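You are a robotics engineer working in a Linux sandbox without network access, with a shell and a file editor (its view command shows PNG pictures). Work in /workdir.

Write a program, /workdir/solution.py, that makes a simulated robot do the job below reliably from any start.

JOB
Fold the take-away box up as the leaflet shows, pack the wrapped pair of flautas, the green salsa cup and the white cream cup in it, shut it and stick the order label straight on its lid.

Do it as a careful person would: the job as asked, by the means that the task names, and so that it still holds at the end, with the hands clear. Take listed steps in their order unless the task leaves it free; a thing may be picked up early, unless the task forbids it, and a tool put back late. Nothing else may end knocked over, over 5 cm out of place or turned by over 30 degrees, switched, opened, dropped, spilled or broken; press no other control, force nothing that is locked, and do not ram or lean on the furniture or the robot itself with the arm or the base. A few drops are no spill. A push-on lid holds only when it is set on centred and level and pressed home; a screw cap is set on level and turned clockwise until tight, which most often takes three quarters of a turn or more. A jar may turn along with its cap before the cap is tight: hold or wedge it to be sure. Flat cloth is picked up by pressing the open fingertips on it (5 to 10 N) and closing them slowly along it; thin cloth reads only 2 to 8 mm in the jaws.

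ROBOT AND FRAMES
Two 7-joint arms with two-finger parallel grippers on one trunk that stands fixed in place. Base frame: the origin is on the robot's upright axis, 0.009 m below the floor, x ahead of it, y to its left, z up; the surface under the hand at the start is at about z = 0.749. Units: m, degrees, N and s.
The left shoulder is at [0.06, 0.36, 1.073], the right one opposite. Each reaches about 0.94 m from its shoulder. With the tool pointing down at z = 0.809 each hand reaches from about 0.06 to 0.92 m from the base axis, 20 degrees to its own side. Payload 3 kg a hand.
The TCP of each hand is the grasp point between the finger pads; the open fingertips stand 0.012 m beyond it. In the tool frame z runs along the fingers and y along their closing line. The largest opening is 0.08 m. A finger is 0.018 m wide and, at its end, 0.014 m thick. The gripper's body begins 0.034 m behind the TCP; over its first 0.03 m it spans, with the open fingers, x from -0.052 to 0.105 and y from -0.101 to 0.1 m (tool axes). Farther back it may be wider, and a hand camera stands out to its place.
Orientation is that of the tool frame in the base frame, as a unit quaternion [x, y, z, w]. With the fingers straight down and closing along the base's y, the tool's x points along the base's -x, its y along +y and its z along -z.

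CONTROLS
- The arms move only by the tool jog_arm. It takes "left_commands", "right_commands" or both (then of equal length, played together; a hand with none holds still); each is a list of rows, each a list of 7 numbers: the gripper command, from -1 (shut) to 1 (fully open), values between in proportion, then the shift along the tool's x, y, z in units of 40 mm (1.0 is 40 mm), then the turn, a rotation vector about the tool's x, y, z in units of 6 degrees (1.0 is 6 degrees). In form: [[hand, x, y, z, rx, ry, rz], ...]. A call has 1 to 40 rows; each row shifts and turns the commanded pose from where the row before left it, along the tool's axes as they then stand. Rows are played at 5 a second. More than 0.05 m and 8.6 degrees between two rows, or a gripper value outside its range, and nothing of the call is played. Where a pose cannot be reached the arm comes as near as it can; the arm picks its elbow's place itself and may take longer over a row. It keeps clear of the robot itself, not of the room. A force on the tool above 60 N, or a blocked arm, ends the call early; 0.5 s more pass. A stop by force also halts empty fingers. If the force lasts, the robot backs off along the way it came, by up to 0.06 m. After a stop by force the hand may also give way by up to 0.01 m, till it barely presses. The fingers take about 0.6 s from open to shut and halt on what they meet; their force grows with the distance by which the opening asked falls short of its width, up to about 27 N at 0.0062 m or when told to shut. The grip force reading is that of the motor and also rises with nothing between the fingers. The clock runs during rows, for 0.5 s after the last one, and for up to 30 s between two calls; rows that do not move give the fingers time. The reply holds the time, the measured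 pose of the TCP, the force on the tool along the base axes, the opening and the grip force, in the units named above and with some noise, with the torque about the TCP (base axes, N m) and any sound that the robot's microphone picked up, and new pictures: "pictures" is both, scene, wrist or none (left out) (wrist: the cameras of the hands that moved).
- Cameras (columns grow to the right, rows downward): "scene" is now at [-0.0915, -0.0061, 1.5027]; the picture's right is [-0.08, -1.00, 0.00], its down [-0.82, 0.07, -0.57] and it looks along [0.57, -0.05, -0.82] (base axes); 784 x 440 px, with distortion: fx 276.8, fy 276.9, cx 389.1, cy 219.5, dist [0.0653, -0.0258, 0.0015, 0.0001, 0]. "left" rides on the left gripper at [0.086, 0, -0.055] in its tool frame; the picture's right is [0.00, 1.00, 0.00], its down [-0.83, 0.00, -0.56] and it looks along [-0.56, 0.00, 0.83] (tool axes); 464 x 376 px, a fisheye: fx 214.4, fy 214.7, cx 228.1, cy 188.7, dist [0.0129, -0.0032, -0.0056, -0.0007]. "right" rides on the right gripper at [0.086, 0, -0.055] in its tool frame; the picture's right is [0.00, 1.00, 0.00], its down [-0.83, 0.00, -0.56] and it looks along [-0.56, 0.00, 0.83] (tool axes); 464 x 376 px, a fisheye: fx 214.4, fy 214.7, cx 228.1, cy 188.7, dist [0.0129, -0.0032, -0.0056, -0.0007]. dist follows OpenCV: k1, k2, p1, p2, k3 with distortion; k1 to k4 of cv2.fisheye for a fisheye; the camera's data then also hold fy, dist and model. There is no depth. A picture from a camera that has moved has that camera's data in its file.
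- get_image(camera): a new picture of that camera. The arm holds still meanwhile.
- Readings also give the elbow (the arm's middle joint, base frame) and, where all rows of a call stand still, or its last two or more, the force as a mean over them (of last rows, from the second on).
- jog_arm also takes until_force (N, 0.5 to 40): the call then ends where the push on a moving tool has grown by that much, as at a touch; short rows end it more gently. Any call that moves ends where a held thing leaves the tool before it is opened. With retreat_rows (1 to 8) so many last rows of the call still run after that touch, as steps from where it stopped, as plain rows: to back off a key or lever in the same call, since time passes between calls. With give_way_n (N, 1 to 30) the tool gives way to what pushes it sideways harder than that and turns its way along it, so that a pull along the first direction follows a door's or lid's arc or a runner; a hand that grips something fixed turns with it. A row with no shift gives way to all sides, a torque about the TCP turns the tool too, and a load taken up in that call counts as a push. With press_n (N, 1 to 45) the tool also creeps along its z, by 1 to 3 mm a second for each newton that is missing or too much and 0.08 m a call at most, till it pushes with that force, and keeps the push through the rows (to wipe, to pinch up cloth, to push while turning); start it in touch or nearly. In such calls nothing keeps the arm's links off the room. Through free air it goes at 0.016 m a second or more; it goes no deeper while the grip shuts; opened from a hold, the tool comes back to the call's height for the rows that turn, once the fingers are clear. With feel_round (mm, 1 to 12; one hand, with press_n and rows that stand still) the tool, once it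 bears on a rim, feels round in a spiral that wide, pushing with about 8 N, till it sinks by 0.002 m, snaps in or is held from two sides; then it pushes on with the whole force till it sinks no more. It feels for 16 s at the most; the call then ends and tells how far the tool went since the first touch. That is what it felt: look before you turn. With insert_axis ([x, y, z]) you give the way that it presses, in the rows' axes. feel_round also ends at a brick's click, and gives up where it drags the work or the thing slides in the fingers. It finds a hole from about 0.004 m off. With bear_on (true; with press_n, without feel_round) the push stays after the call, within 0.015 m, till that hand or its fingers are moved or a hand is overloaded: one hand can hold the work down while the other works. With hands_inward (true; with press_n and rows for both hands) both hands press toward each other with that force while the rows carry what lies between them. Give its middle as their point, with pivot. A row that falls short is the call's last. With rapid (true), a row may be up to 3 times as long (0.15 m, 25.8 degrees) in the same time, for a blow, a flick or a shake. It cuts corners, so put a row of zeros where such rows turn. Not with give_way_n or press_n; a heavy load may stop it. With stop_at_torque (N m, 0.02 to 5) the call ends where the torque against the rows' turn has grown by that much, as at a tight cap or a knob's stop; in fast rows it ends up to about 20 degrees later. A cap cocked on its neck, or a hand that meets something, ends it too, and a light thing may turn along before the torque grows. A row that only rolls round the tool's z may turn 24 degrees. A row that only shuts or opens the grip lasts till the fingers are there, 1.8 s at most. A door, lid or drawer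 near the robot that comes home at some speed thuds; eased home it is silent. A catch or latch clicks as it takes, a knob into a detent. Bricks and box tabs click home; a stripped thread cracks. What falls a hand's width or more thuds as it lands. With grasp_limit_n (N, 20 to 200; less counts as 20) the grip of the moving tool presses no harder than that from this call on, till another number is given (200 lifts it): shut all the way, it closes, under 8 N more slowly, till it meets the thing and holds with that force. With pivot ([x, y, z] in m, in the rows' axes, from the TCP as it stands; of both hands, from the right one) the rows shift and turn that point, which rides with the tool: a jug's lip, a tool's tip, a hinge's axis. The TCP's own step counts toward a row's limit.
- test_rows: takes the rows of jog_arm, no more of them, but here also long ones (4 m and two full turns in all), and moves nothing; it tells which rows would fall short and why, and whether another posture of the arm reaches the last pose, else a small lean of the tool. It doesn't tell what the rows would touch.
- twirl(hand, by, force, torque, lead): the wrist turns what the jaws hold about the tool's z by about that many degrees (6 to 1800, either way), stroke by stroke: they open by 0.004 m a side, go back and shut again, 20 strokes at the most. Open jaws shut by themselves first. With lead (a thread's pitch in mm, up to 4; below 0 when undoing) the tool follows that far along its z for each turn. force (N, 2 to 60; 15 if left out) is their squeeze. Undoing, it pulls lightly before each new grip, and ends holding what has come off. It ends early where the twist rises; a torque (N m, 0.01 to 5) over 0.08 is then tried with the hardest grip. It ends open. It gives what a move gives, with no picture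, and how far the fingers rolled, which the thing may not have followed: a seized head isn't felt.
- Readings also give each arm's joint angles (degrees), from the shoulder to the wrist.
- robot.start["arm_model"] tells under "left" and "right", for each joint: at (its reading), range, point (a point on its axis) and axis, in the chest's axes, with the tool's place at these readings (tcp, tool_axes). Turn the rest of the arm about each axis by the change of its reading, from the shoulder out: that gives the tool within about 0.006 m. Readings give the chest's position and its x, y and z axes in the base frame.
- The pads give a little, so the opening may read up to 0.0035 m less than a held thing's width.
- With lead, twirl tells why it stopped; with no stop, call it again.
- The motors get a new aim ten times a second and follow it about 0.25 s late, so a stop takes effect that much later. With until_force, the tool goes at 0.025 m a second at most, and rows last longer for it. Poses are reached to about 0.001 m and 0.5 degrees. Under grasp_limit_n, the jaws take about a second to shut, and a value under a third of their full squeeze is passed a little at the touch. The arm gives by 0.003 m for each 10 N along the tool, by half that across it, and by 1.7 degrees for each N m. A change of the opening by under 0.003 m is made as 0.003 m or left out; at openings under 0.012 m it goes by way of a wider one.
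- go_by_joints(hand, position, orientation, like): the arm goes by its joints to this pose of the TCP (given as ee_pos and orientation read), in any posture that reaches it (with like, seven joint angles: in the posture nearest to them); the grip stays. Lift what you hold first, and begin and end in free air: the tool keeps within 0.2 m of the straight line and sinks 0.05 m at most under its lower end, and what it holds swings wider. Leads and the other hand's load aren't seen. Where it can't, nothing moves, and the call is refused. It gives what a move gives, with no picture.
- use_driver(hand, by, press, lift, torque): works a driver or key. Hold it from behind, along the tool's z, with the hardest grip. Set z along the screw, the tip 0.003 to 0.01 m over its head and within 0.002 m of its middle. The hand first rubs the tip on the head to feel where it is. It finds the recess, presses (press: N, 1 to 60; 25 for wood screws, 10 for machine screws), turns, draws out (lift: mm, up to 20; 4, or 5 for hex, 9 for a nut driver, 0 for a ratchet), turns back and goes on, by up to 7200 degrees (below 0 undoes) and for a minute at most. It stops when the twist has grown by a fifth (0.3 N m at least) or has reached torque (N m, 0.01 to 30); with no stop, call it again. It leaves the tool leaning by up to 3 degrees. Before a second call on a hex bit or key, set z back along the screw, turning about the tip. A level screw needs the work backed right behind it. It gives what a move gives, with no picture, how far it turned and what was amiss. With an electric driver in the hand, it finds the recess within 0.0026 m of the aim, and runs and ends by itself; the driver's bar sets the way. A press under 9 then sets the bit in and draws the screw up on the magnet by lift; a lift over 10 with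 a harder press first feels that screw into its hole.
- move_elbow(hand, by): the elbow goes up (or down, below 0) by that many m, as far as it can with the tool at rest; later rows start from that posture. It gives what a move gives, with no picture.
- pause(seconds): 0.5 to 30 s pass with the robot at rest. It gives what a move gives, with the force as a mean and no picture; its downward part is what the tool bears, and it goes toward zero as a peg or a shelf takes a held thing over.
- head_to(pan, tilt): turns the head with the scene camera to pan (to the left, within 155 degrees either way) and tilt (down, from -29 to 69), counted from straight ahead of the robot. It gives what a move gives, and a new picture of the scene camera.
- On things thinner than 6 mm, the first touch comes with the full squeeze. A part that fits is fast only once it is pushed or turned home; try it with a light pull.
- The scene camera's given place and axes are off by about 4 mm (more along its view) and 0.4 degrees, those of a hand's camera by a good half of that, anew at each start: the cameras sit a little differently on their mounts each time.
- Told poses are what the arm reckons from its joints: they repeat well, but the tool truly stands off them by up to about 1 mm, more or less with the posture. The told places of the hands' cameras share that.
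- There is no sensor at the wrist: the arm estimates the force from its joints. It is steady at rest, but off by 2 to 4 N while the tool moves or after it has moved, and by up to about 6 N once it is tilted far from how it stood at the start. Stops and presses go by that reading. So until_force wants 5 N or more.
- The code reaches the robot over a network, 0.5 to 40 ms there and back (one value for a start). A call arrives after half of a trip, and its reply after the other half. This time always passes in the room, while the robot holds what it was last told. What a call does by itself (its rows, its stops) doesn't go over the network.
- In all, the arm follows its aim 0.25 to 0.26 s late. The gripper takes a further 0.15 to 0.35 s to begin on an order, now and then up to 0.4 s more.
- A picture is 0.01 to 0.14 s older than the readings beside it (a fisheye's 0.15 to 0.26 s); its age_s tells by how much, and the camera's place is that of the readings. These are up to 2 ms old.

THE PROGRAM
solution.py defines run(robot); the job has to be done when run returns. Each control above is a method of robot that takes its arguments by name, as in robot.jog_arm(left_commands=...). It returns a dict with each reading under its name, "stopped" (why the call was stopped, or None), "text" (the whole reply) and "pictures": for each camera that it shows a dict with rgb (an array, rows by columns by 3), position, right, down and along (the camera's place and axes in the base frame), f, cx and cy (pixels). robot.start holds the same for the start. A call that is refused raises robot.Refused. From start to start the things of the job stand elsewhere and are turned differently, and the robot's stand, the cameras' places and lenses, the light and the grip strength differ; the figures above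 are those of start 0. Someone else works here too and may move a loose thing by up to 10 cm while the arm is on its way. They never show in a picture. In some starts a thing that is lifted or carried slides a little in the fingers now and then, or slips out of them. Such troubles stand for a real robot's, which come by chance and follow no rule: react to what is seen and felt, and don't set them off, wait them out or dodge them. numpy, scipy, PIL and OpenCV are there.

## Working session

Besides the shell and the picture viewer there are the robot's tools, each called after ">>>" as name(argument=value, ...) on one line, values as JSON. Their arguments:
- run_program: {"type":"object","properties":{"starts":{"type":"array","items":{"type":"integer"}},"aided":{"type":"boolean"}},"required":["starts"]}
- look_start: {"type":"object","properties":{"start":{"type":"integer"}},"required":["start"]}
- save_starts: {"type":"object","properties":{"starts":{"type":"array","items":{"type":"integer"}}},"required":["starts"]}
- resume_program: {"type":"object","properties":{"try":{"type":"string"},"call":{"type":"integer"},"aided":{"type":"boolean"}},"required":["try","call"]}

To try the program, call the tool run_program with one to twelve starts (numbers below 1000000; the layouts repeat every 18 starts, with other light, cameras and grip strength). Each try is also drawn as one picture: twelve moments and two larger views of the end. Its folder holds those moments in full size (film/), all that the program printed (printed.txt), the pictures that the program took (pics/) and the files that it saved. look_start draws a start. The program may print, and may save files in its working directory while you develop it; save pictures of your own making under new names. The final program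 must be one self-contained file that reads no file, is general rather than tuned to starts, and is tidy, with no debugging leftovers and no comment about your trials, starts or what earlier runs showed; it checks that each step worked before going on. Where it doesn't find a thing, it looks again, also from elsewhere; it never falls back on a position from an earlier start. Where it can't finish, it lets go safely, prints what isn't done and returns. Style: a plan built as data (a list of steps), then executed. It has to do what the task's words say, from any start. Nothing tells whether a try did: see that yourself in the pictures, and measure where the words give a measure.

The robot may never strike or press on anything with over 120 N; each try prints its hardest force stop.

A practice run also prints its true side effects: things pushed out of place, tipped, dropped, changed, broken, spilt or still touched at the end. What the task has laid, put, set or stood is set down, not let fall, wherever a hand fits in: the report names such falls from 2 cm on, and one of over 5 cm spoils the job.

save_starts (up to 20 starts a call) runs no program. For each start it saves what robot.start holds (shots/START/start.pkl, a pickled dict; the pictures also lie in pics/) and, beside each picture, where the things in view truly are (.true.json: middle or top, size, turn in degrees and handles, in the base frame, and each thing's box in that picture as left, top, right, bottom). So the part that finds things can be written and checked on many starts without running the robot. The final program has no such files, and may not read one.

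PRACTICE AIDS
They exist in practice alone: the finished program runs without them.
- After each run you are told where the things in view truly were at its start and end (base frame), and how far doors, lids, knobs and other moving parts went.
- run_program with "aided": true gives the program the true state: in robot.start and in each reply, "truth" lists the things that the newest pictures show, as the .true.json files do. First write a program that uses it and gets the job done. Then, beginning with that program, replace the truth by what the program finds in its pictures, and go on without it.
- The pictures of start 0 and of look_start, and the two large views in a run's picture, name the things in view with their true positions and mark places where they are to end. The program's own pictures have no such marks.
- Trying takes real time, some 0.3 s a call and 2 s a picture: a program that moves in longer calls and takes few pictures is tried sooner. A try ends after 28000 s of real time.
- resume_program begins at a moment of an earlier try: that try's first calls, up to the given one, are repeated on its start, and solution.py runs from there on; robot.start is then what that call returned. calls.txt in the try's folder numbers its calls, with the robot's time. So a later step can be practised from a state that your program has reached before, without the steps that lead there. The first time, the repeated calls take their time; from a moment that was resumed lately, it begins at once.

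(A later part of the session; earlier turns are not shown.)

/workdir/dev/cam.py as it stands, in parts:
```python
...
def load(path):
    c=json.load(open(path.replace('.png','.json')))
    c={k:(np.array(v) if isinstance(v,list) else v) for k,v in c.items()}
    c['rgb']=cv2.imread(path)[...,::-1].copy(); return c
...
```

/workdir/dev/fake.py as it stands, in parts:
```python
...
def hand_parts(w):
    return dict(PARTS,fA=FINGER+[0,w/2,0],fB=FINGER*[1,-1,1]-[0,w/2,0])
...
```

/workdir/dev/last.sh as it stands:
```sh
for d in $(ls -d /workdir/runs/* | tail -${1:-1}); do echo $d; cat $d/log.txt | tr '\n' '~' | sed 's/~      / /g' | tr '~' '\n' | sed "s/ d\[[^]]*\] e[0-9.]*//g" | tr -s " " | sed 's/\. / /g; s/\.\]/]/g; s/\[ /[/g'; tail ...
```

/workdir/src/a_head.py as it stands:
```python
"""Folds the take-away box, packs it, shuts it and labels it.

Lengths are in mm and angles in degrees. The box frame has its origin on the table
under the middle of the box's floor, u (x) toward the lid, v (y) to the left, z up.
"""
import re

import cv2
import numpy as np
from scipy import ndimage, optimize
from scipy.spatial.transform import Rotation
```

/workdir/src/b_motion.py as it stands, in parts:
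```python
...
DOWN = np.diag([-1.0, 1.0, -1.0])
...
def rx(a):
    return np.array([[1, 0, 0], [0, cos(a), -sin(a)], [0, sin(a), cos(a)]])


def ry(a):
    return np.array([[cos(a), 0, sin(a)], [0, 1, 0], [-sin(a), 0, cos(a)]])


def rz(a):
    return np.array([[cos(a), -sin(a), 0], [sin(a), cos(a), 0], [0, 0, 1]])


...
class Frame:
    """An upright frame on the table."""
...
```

```bash
cd /workdir && dev/last.sh 1 | sed 's/ R[BFI][EW]=.*//' | grep -E "box|TROU|stop|heard|reach|Error|, "
```

```text
t129 L [-61.5 95.9 108.1] w50.4 F[1.3 -0.3 -0.2] box [1 -2 1] y0 t0 BW=88 FW=90
 134.5 [5.1, -7.4, 30.1, 160.4, 84.8, 31.7, 48.2]
t148 L [25 68 33] w50.4 F[4.4 3 4.1] box [1 -2 1] y0 t0 BW^87 FW=90 LBE=135 LFE=143
t154 R [-20 -98.8 30.2] w9.2 F[-0.6 0.9 0.3] box [1 -7 27] y0 t15 BW=88 FW=89
t158 L [-5 165.5 112.4] w46.4 F[2.4 2 2.2] box [1 -7 28] y0 t15 LBE=75 LFE=79 LIW=8 LOW=17 LWT=9
t160 L [-5 165.5 112.4] w9.0 F[3.4 1.6 2 ] box [1 -7 29] y0 t16 FW=89 LBE=75 LFE=79 LIW=6 LOW=18 LWT=7
t161 L [-5 165.2 71.5] w9.0 F[3.6 1.1 1.6] ; R [-20 -91 29] w9.2 F[-1.1 -2.9 1.6] box [1 -2 2] y0 t1 BW^85 LBE=82 LFE=84 LIW=6 LOW=40 LWT=8
t163 L [-5 97.8 99.3] w9.0 F[0.7 1.4 -0.4] box [1 -2 2] y0 t0 BW^86 LBE=89 LFE=89 LIW=4 LOW=87 LWT=5
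t167 L [-3 60 82] w46.0 F[4 3.3 4.7] box [2 -2 1] y0 t0 BW^87 LBE=90 LFE=90 LIW=9 LOW=90 LWT=71
t171 L [-16 180 130] w46.0 F[3.2 0.8 2.2] box [1 -2 1] y0 t0 BW=87 FW=88 LWT=36
t173 L [-16 160 42] w46.0 F[3.1 1.4 2.9] box [1 -2 1] y0 t0 BW^87 LBE=84 LFE=85 LOW=47 LWT=36
t175 L [-16 101 50] w46.0 F[4 2 3.2] box [1 -2 2] y0 t0 BW^88 LBE=89 LOW=88 LWT=36
t177 L [-18 101 50] w46.0 F[2.5 3.2 4.9] box [1 -2 2] y0 t0 BW^88 LBE=89 LFE=89 LOW=88 LWT=36
t180 L [-9 100 36] w46.2 F[4.2 0.7 4.6] box [0 -1 1] y0 t0 BW^88 LBE=89 LFE=89 LIW=9 LOW=89 LWT=86
t182 R [-20 -91 29] w36.3 F[-0.6 -0 0 ] box [0 -2 1] y0 t0 BW^88 LBE=89 LFE=89 LIW=9 LOW=89 LWT=86
t184 R [-30 -220 150] w36.3 F[-0.5 -0.7 0.7] box [0 -2 1] y0 t0 BW=87 FW=88 LBE=89 LFE=89 LIW=8 LOW=88 LWT=88
t186 L [-9 100 38] w46.2 F[1.7 0.9 3.6] box [-1 -8 1] y0 t0 BW=87 FW=88 LBE=90 LFE=90 LIW=11 LOW=90 LWT=99
t187 L [-9 100 36] w42.0 F[-0.5 0.2 3 ] box [0 -9 1] y0 t0 BW=87 FW=88 LBE=90 LFE=90 LIW=35 LOW=90 LWT=100
t189 L [-9 100 27] w26.2 F[1.1 -1.9 3.2] box [0 -2 1] y0 t0 BW=87 FW=88 LBE=90 LFE=90 LIW=59 LOW=90 LWT=99 RWT=80
t191 L [-9 100 27] w14.5 F[2.1 -1 1.7] box [0 -1 2] y0 t0 BW=88 FW=88 LBE=90 LFE=90 LIW=93 LOW=89 LWT=77
t192 L [-9 100 27] w14.5 F[0.9 -1.3 0.4] box [0 1 4] y0 t2 BW=88 FW=88 LBE=90 LFE=90 LIW=96 LOW=89 LWT=76
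t194 L [-9 100 27] w11.0 F[0.6 0 4.8] box [1 1 1] y0 t0 BW=88 FW=88 LBE=90 LFE=90 LIW=107 LOW=90 LWT=69 RWT=80
t195 L [-9 100 27] w10.8 F[0.4 -0.2 5.1] box [1 1 1] y0 t0 BW=88 FW=88 LBE=90 LFE=90 LIW=108 LOW=90 LWT=69 RWT=80
t198 L [-9 99.5 21 ] w9.5 F[-0.9 -0.4 2.9] box [1 -1 1] y0 t0 BW=88 FW=88 LBE=90 LFE=90 LIW=108 LOW=90 LWT=72 RWT=80
t200 L [-9 99.5 18 ] w9.5 F[-1.8 1.3 8 ] box [1 -1 1] y0 t0 BW=88 FW=88 LBE=90 LFE=90 LIW=102 LOW=90 LWT=78 RWT=80
t201 L [-9 99.5 15 ] w9.5 F[-4.2 2.8 15.3] heard: click, click box [1 -1 1] y0 t0 BW=89 FW=89 LBE=90 LFE=90 LIW=100 LOW=90 LWT=81 RWT=80
t205 L [-9 110 100] w29.5 F[-0.4 1 -1.4] box [1 -1 1] y0 t0 BW=89 FW=89 LBE=90 LFE=90 LIW=97 LOW=90 LWT=83
```

```bash
cd /workdir
tail -1 runs/049_start14/calls.txt; python - <<'E'
import json,glob
for n in (14,0,3):
    th={}
    for f in glob.glob(f'/workdir/shots/{n}/pics/*.true.json'):
        d=json.load(open(f))
        for t in d['things']: th[t['name']]=t
    if n==14: print([k for k in d if k!='things'])
    for k,t in th.items():
        if 'take-away box ' in k and 'inside' not in k and 'tuck' not in k and 'wing' not in k: continue
        if n==14 or 'label' in k or 'goal' in k: print({a:b for a,b in t.items() if a not in('box','picture_box')})
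E
```

```text
180 204.7 s get_image
['time_s']
{'name': 'take-away box', 'centre': [0.506, -0.002, 0.741], 'size': [0.196, 0.123, 0.003], 'yaw': -96.0, 'tilt': 0, 'foot_top_z': [0.74, 0.743]}
{'name': 'wrapped pair of flautas', 'centre': [0.502, 0.328, 0.76], 'size': [0.132, 0.05, 0.026], 'yaw': -78.0, 'tilt': 0, 'foot_top_z': [0.747, 0.773]}
{'name': 'take-away box inside', 'top': [0.509, -0.003, 0.743], 'size': [0.152, 0.096], 'yaw': -96.0}
{'name': 'green salsa cup', 'centre': [0.4, 0.346, 0.76], 'size': [0.057, 0.057, 0.025], 'yaw': -78.0, 'tilt': 0, 'foot_top_z': [0.747, 0.773]}
{'name': 'white cream cup', 'centre': [0.415, 0.272, 0.76], 'size': [0.057, 0.057, 0.025], 'yaw': -78.0, 'tilt': 0, 'foot_top_z': [0.747, 0.773]}
{'name': 'order label', 'centre': [0.583, -0.401, 0.815], 'size': [0.076, 0.114, 0.0], 'yaw': -75.0, 'tilt': 0, 'foot_top_z': [0.814, 0.816]}
{'name': 'pink prep board', 'centre': [0.447, 0.317, 0.743], 'size': [0.162, 0.203, 0.008], 'yaw': -78.0, 'tilt': 0, 'foot_top_z': [0.74, 0.747]}
{'name': 'order label', 'centre': [0.407, -0.47, 0.824], 'size': [0.076, 0.114, 0.0], 'yaw': -85.0, 'tilt': 0, 'foot_top_z': [0.823, 0.824]}
{'name': 'order label', 'centre': [0.51, -0.446, 0.812], 'size': [0.076, 0.114, 0.0], 'yaw': -47.0, 'tilt': 0, 'foot_top_z': [0.811, 0.812]}
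```

View /workdir/runs/049_start14/film.png

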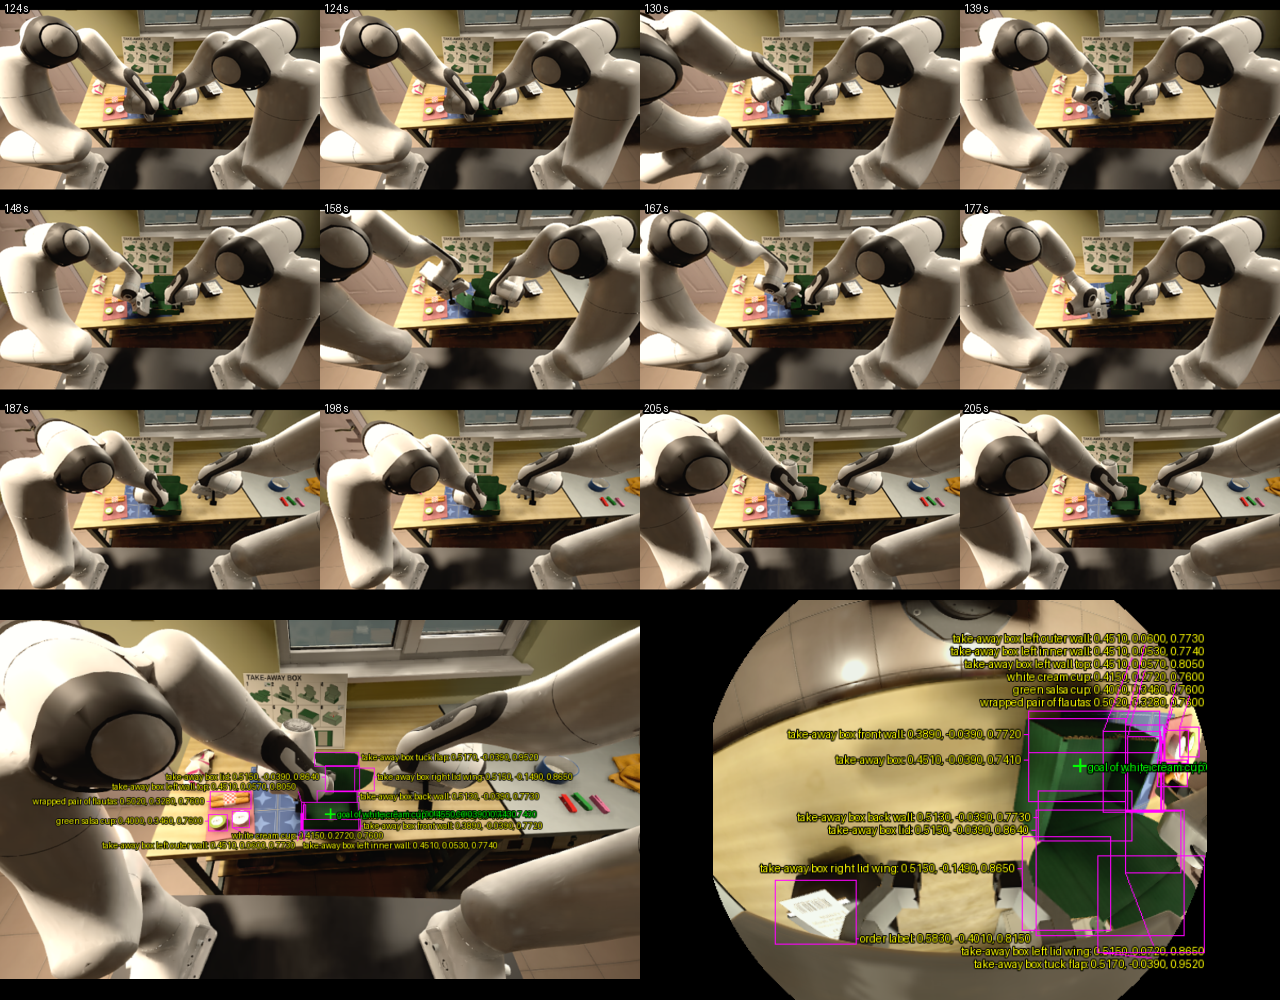

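```bash
cd /workdir && cat > tmp/s.py <<'E'
exec(open('/workdir/dev/clr.py').read())
A={'front':90,'back':89}
for n in('left','right'): A.update({n+' outer':90,n+' top':82,n+' inner':98,n+' front ear':90,n+' back ear':90})
P={k:v for k,v in hand_parts(58).items()}
H=np.vstack(list(P.values()))
res=[]
for psi in (-30,-15,0,15,30):
 for lean in (-20,-10,0,10,20,30):
  for p in range(0,46,3):
    R=ry(-p)@rz(psi)@rx(lean)@rz(-90)@DOWN; Q=H@R.T
    best=None
    for u in range(-36,20,2):
      for v in (20,):
        q=Q+[u,v,0]
        out=(q[:,0]<-58)&(q[:,0]>-65)&(abs(q[:,1])<102)|(abs(q[:,1])>88)&(abs(q[:,1])<102)&(abs(q[:,0])<64)
        z=max(67-q[out,2].min(),5)
        q[:,2]+=z
        m=(abs(q[:,1])<142)&(q[:,2]<240)
        if (q[m,0]>59+q[m,2]*.02).any(): continue
        if best is None or z<best[0]: best=(round(z),psi,lean,p,u)
    if best: res.append(best)
for psi in (-30,-15,0,15,30): print(sorted(r for r in res if r[1]==psi)[:6])
print([r for r in res if r[1]==0 and r[2]==10])
E
python tmp/s.py
```

```text
[(59, -30, -10, 33, 4), (60, -30, 0, 33, 8), (61, -30, -20, 33, -2), (61, -30, 0, 30, 4), (62, -30, -10, 30, -2), (62, -30, 0, 27, 0)]
[(68, -15, 0, 33, 4), (68, -15, 30, 0, -36), (69, -15, -10, 33, 0), (69, -15, -10, 36, 4), (69, -15, -10, 39, 8), (69, -15, 0, 36, 6)]
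[(66, 0, 0, 36, 8), (67, 0, 0, 33, 4), (67, 0, 0, 39, 12), (68, 0, -10, 36, 8), (68, 0, 0, 30, 0), (68, 0, 10, 36, 8)]
[(67, 15, 0, 33, 4), (68, 15, -10, 36, 12), (69, 15, -20, 33, 8), (69, 15, -10, 3, -36), (69, 15, 0, 36, 6), (69, 15, 10, 33, 0)]
[(59, 30, 10, 33, 4), (60, 30, 0, 33, 8), (61, 30, -10, 30, 8), (61, 30, 0, 27, 0), (61, 30, 0, 30, 4), (61, 30, 20, 33, -2)]
[(72, 0, 10, 6, -34), (73, 0, 10, 9, -36), (75, 0, 10, 12, -36), (76, 0, 10, 15, -36), (78, 0, 10, 18, -36), (79, 0, 10, 21, -36), (76, 0, 10, 24, -12), (72, 0, 10, 27, -6), (71, 0, 10, 30, -2), (70, 0, 10, 33, 2), (68, 0, 10, 36, 8), (70, 0, 10, 39, 10), (74, 0, 10, 42, 10), (77, 0, 10, 45, 8)]
```

```bash
cd /workdir && ls && ls tmp dev src runs | head -200
```

```text
dev
pics
runs
shots
solution.py
src
start0
tmp
dev:
att.py
cam.py
clr.py
devtail.py
dry.sh
fake.py
fitnull.py
jl.py
kin.py
last.sh
lib0.py
lib1.py
lib2.py
mk.sh
mont.py
over.py
r1.py
r2.py
r3.py
r4.py

runs:
002_start4
004_start14
005_start14
006_start14
007_start14
008_start14
009_start14
010_start14
011_start14
012_start14
013_start14
014_start17
015_start14
016_start14
017_start14
018_start14
019_start14
020_start14
021_start10
021_start14
021_start15
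022_start0
023_start14
024_start14
025_start14
026_start14
027_start14
028_start14
029_start14
030_start14
031_start14
032_start14
033_start14
034_start14
035_start14
036_start14
037_start14
039_start14
040_start14
041_start14
042_start14
043_start14
044_start14
045_start14
046_start14
047_start14
048_start14
049_start14

src:
a_head.py
b_motion.py
c_box.py

tmp:
e23.py
e24.py
e25.py
e26.py
e33.py
e34.py
e36.py
e37.py
e38.py
e41.py
e42.py
e43.py
e44.py
e46.py
first.py
first2.py
g.png
joints.txt
layouts.png
lib.py
lib2.py
log.txt
m.png
s.py
s0.png
s1.png
s2.png
s3.png
s4.png
s5.png
```

```bash
cd /workdir && cat src/a_head.py src/b_motion.py src/c_box.py dev/devtail.py dev/mk.sh
```

```text
"""Folds the take-away box, packs it, shuts it and labels it.

Lengths are in mm and angles in degrees. The box frame has its origin on the table
under the middle of the box's floor, u (x) toward the lid, v (y) to the left, z up.
"""
import re

import cv2
import numpy as np
from scipy import ndimage, optimize
from scipy.spatial.transform import Rotation


# ---------------------------------------------------------------- poses and motion

LEFT, RIGHT = 1, -1
NAME = {LEFT: 'left', RIGHT: 'right'}
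TIP = 12.0
DOWN = np.diag([-1.0, 1.0, -1.0])
MIRROR = np.diag([1.0, -1.0, 1.0])


class Trouble(Exception):
    """A step did not go as planned."""


def sin(angle):
    return np.sin(np.radians(angle))


def cos(angle):
    return np.cos(np.radians(angle))


def wrap(angle, period=360.0):
    return (angle + period / 2) % period - period / 2


def rx(a):
    return np.array([[1, 0, 0], [0, cos(a), -sin(a)], [0, sin(a), cos(a)]])


def ry(a):
    return np.array([[cos(a), 0, sin(a)], [0, 1, 0], [-sin(a), 0, cos(a)]])


def rz(a):
    return np.array([[cos(a), -sin(a), 0], [sin(a), cos(a), 0], [0, 0, 1]])


def turn_between(a, b):
    """The rotation vector, in a's axes, that turns a into b."""
    return Rotation.from_matrix(a.T @ b).as_rotvec(degrees=True)


class Aim:
    """A place for a point of the hand, with the hand's attitude and opening.

    The attitude is the turn from the upright hand that has its camera toward -x.
    The point is given in tool axes from the middle between the fingertips.
    """

    def __init__(self, place, attitude, opening=0.0, point=(0, 0, 0)):
        self.place = np.array(place, float)
        self.attitude = attitude
        self.opening = opening
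        self.point = np.array(point, float)

    @property
    def axes(self):
        return self.attitude @ DOWN

    def at(self, point):
        return self.place + self.axes @ (np.array(point, float) - self.point)

    def but(self, shift=(0, 0, 0), back=0.0, opening=None):
        """The same aim, shifted, drawn back along the fingers or opened otherwise."""
        return Aim(self.place + shift - back * self.axes[:, 2], self.attitude,
                   self.opening if opening is None else opening, self.point)

    def turned(self, turn, about):
        return Aim(turn @ (self.place - about) + about, turn @ self.attitude, self.opening, self.point)

    def on(self, side):
        """This aim, written for the right side, on the given side."""
        if side == RIGHT:
            return self
        return Aim(MIRROR @ self.place, MIRROR @ self.attitude @ MIRROR, self.opening, MIRROR @ self.point)


class Frame:
    """An upright frame on the table."""

    def __init__(self, x, y, z, yaw):
        self.origin = np.array([x, y, z], float)
        self.yaw = float(yaw)

    def to_base(self, points):
        return np.asarray(points, float) @ rz(self.yaw).T + self.origin

    def from_base(self, points):
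        return (np.asarray(points, float) - self.origin) @ rz(self.yaw)

    def aim(self, aim):
        return Aim(self.to_base(aim.place), rz(self.yaw) @ aim.attitude, aim.opening, aim.point)


BASE = Frame(0, 0, 0, 0)


def lean_and_yaw(attitude, side):
    """Splits an attitude into a lean and a yaw within the wrist's range on that side."""
    up = attitude[:, 2]
    axis = np.array([-up[1], up[0], 0.0])
    lean = axis * np.arctan2(np.hypot(*up[:2]), up[2]) / max(np.hypot(*up[:2]), 1e-9)
    rest = Rotation.from_rotvec(-lean).as_matrix() @ attitude
    return lean, wrap(np.degrees(np.arctan2(rest[1, 0], rest[0, 0])) + 45 * side) - 45 * side


def row(start, end):
    """The jog row that leads from one aim to the next."""
    shift = (end.at((0, 0, -TIP)) - start.at((0, 0, -TIP))) @ start.axes
    return [end.opening / 40 - 1, *(shift / 40), *(turn_between(start.axes, end.axes) / 6)]


def between(side, start, end, count, ease=False):
    """So many evenly spaced aims from start to end. With ease the opening changes evenly too."""
    (lean0, yaw0), (lean1, yaw1) = lean_and_yaw(start.attitude, side), lean_and_yaw(end.attitude, side)
    origin, opening = start.at(end.point), start.opening if ease else end.opening
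    return [Aim(origin + share * (end.place - origin),
                Rotation.from_rotvec(lean0 + share * (lean1 - lean0)).as_matrix() @ rz(yaw0 + share * (yaw1 - yaw0)),
                opening + share * (end.opening - opening), end.point) for share in np.arange(1, count + 1) / count]


def row_count(side, start, end, speed, ease):
    way = max(np.linalg.norm(end.place - start.at(end.point)), ease * abs(end.opening - start.opening))
    count = max(1, int(np.ceil(way / (speed / 5))))
    while True:
        aims = [start] + between(side, start, end, count)
        rows = np.array([row(a, b) for a, b in zip(aims, aims[1:])])
        if np.linalg.norm(rows[:, 1:4], axis=1).max() < 1.15 and np.linalg.norm(rows[:, 4:], axis=1).max() < 1.35:
            return count
        count += 1


class Arms:
    """Plays lists of aims as rows, and keeps the commanded poses and the last readings."""

    def __init__(self, robot):
        self.robot = robot
        self.reading = robot.start
        self.aim = {side: self.measured(side, min(self.width(side), 80.0)) for side in NAME}

    def measured(self, side, opening=None):
        axes = Rotation.from_quat(self.reading[NAME[side] + '_orientation']).as_matrix()
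        place = 1000 * np.array(self.reading[NAME[side] + '_ee_pos']) + TIP * axes[:, 2]
        return Aim(place, axes @ DOWN, self.aim[side].opening if opening is None else opening)

    def width(self, side):
        return 1000 * self.reading[NAME[side] + '_gripper_width']

    def force(self, side):
        return np.array(self.reading.get(NAME[side] + '_mean force', self.reading[NAME[side] + '_force']))

    def steps(self, paths, speed, ease=False):
        """One aim a row for each hand, so that the hands pass their aims in step."""
        paths = {side: [self.aim[side]] + path for side, path in paths.items()}
        steps = {side: [] for side in paths}
        for i in range(max(map(len, paths.values())) - 1):
            legs = {side: (path[min(i, len(path) - 1)], path[min(i + 1, len(path) - 1)]) for side, path in paths.items()}
            count = max(row_count(side, *leg, speed, ease) for side, leg in legs.items())
            for side, leg in legs.items():
                steps[side] += between(side, *leg, count, ease)
        if ease:  # the fingers lag behind the arm, so they get their orders a row early
            steps = {side: [a.but(opening=b.opening) for a, b in zip(aims, aims[1:] + aims[-1:])]
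                     for side, aims in steps.items()}
        return steps

    def move(self, paths, frame=BASE, speed=240.0, wait=0, ease=False, **options):
        """Leads the hands through their lists of aims. Tells whether a touch ended it."""
        steps = self.steps({side: [frame.aim(aim) for aim in path] for side, path in paths.items()}, speed, ease)
        steps = {side: aims + aims[-1:] * wait for side, aims in steps.items()}
        while any(steps.values()):
            commands = {NAME[side] + '_commands': [row(a, b) for a, b in zip([self.aim[side]] + aims, aims[:40])]
                        for side, aims in steps.items()}
            self.reading = self.robot.jog_arm(**commands, **options)
            stop = self.reading['stopped']
            if not stop:
                self.aim.update({side: aims[:40][-1] for side, aims in steps.items()})
                steps = {side: aims[40:] for side, aims in steps.items()}
                continue
            asked, self.aim = self.aim, {side: self.measured(side, min(self.width(side), 80.0)) for side in NAME}
            for side in NAME:
                self.aim[side].opening = steps.get(side, [asked[side]])[-1].opening
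            if 'until_force' in options and 'as much as was asked' in stop:
                return True
            if 'left the tool' not in stop:
                raise Trouble(stop)
            # Card that slides between open fingers is reported as lost; the grips are checked by their width.
            done = int(re.search(r'row (\d+)', stop).group(1)) if 'row ' in stop else 40
            rest = {side: steps[side][done:] or steps[side][-1:] if side in steps else [asked[side]] for side in NAME}
            steps = self.steps(rest, max(speed, 60.0))
        return False

    def settle_arm(self, side, aim, like):
        """Takes the hand to an aim by the arm's joints, into a posture like the given one."""
        self.reading = self.robot.go_by_joints(
            hand=NAME[side], position=(aim.at((0, 0, -TIP)) / 1000).tolist(),
            orientation=Rotation.from_matrix(aim.axes).as_quat().tolist(), like=like)
        self.aim[side] = self.measured(side)
        if self.reading['stopped']:
            raise Trouble(self.reading['stopped'])

# ---------------------------------------------------------------- the box's cut

CARD = 2.6
HALF_DEPTH, HALF_WIDTH, WALL = 61.5, 98.3, 63.0


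def cut_pattern():
    """The panels of the flat blank: name -> (parent, point on the crease, crease axis, outline)."""
    def both_sides(half):
        return half + [(u, -v) for u, v in reversed(half)]

    def both_ends(half):
        return half + [(-u, v) for u, v in reversed(half)]

    panels = {
        'floor': (None, None, None, both_sides([(-61.5, 98.3), (61.5, 98.3)])),
        'front': ('floor', (-61.5, 0), (0, 1), both_sides([(-114.5, 3), (-118, 8), (-124.5, 10), (-124.5, 95), (-61.5, 95)])),
        'back': ('floor', (61.5, 0), (0, -1), both_sides([(61.5, 95), (124.5, 95)])),
        'lid': ('back', (124.5, 0), (0, -1), both_sides([(124.5, 87), (244, 87)])),
        'tuck': ('lid', (244, 0), (0, -1), both_sides([(244, 81), (284, 81), (294, 76), (300, 65)])),
    }
    ear = [(63.5, 95), (63.5, 150), (105, 150), (119, 127), (121, 95)]
    wing = [(127.5, 87), (131, 100), (137, 110), (147, 120), (160, 130), (177, 140), (218, 140), (237, 87)]
    for side, name in NAME.items():
        for panel, parent, crease, outline in (
                ('front ear', 'front', 95, [(-u, v) for u, v in ear]),
                ('back ear', 'back', 95, ear),
                ('wing', 'lid', 87, wing),
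                ('outer', 'floor', 98.3, both_ends([(61.5, 98.3), (61.5, 161.3)])),
                ('top', name + ' outer', 161.3, both_ends([(58, 161.3), (58, 168)])),
                ('inner', name + ' top', 168, both_ends([(58, 168), (55.5, 227.5)]))):
            panels[f'{name} {panel}'] = (parent, (0, side * crease), (side, 0), [(u, side * v) for u, v in outline])
    return panels


PANELS = cut_pattern()


def folded(angles):
    """The panels' outlines in the box frame, with the creases bent by these angles."""
    placed, outlines = {}, {}
    for name, (parent, crease, axis, outline) in PANELS.items():
        turn, shift = np.eye(3), np.array([0, 0, CARD / 2])
        if parent:
            bend = ry(axis[1] * angles.get(name, 0)) if axis[1] else rx(axis[0] * angles.get(name, 0))
            turn, shift = placed[parent]
            turn, shift = turn @ bend, shift + turn @ (np.eye(3) - bend) @ (*crease, 0)
        placed[name] = turn, shift
        outlines[name] = np.array(outline, float) @ turn[:, :2].T + shift
    return outlines


# ---- dev only
np.set_printoptions(precision=1, suppress=True, linewidth=200)
LOG = open('log.txt', 'w')
def log(*a): print(*a, file=LOG, flush=True)
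def short(n): return ''.join(w[0] for w in n.split()[2:]).upper()
class Dev(Arms):
    def setup(s, x, y, z, yaw): s.F = Frame(x, y, z, yaw); s.T = {}; return s
    def mv(s, paths, **kw):
        try: r = s.move(paths, s.F, **kw)
        finally:
            known = ('stops so far', 't:', 'left_', 'right_', 'chest', 'head', 'left joints', 'right joints')
            ex = ' | '.join(l[:170] for l in s.reading['text'].split('\n') if l and not l.startswith(known)).replace('the force on the tool changed by as much as was asked; the commanded pose now lies on the row', 'TOUCH')
            o = []
            for h, p in paths.items():
                if not p: continue
                a = s.F.aim(p[-1]); m = s.measured(h)
                o.append('%s %s d%s e%.1f w%.1f F%s' % (NAME[h][0].upper(), p[-1].place, s.F.from_base(m.at(a.point)) - p[-1].place, np.linalg.norm(turn_between(m.axes, a.axes)), s.width(h), s.force(h) @ rz(s.F.yaw)))
                print(h, list(m.place), Rotation.from_matrix(m.axes).as_quat().tolist(), list(s.reading[NAME[h] + '_joint angles']), file=open('joints.txt', 'a'))
            log('t%.0f' % s.reading['t'], ' ; '.join(o), ex)
        return r
    def L(s, *p, **kw): return s.mv({LEFT: list(p)}, **kw)
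    def R(s, *p, **kw): return s.mv({RIGHT: list(p)}, **kw)
    def H(s, h, *p, **kw): return s.mv({h: list(p)}, **kw)
    def here(s, h, point=(0, 0, 0)): return s.F.from_base(s.measured(h).at(point))
    def state(s, **a):
        if type(s.robot).__name__ == 'Fake': s.robot.state(s.F, {k.replace('_', ' '): v for k, v in a.items()})
    def look(s, *cams):
        T = {}
        for c in cams or ('scene',):
            for t in s.robot.get_image(camera=c).get('truth', []): T[t['name']] = t
        s.T = T; o = []
        for t in T.values():
            if 'now' in t and abs(t['now']) > 1.5: o.append('%s=%.0f' % (short(t['name']), t['now']))
        b = T.get('take-away box'); l = T.get('take-away box lid')
        if b and l and 'take-away box back wall' not in T:
            d = 1000 * (np.array(l['centre']) - b['centre']) @ rz(s.F.yaw + wrap(b['yaw'] + 90 - s.F.yaw, 180))
            o.append('BW*%.0f' % (np.degrees(np.arctan2(d[2], d[0] - 61.5)) - l['now'] * .487))
        for n in ('left', 'right'):
            e = T.get('take-away box %s back ear' % n)
            if b and e and not l and 'take-away box back wall' not in T and b['tilt'] < 4:
                d = 1000 * (np.array(e['centre']) - b['centre']) @ rz(s.F.yaw + wrap(b['yaw'] + 90 - s.F.yaw, 180))
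                o.append('BW^%.0f' % (np.degrees(np.arctan2(d[2], d[0] - 61.5) - np.arctan2(27.5 * sin(e['now']), 30.7)))); break
        log('     ', 'box %s y%.0f t%s' % (s.F.from_base(1000 * np.array(b['centre'])), wrap(b['yaw'] + 90 - s.F.yaw, 180), b['tilt']) if b else '', ' '.join(sorted(o)))
        return T
    def ang(s, n):
        for t in s.T.values():
            if 'now' in t and short(t['name']) == n: return t['now']
def run(robot):
    try: main(robot)
    except Trouble as e: log('TROUBLE', e)

def true_frame(robot):
    th = {t['name']: t for t in robot.start['truth']}
    b = th['take-away box']; c = np.array(b['centre'][:2]); a = b['yaw'] + 90
    for n, d in (('tuck flap', 0), ('left inner wall', 90), ('right inner wall', -90), ('lid', 0)):
        if 'take-away box ' + n in th:
            q = np.array(th['take-away box ' + n]['centre'][:2]) - c; a = wrap(np.degrees(np.arctan2(q[1], q[0])) - d); break
    return 1000 * c[0], 1000 * c[1], 1000 * b['centre'][2] - 1, a

#!/bin/bash
# usage: mk.sh < experiment   (src parts + dev tail + stdin)
cd /workdir; cat src/a_head.py src/b_motion.py src/c_box.py dev/devtail.py - > solution.py
```

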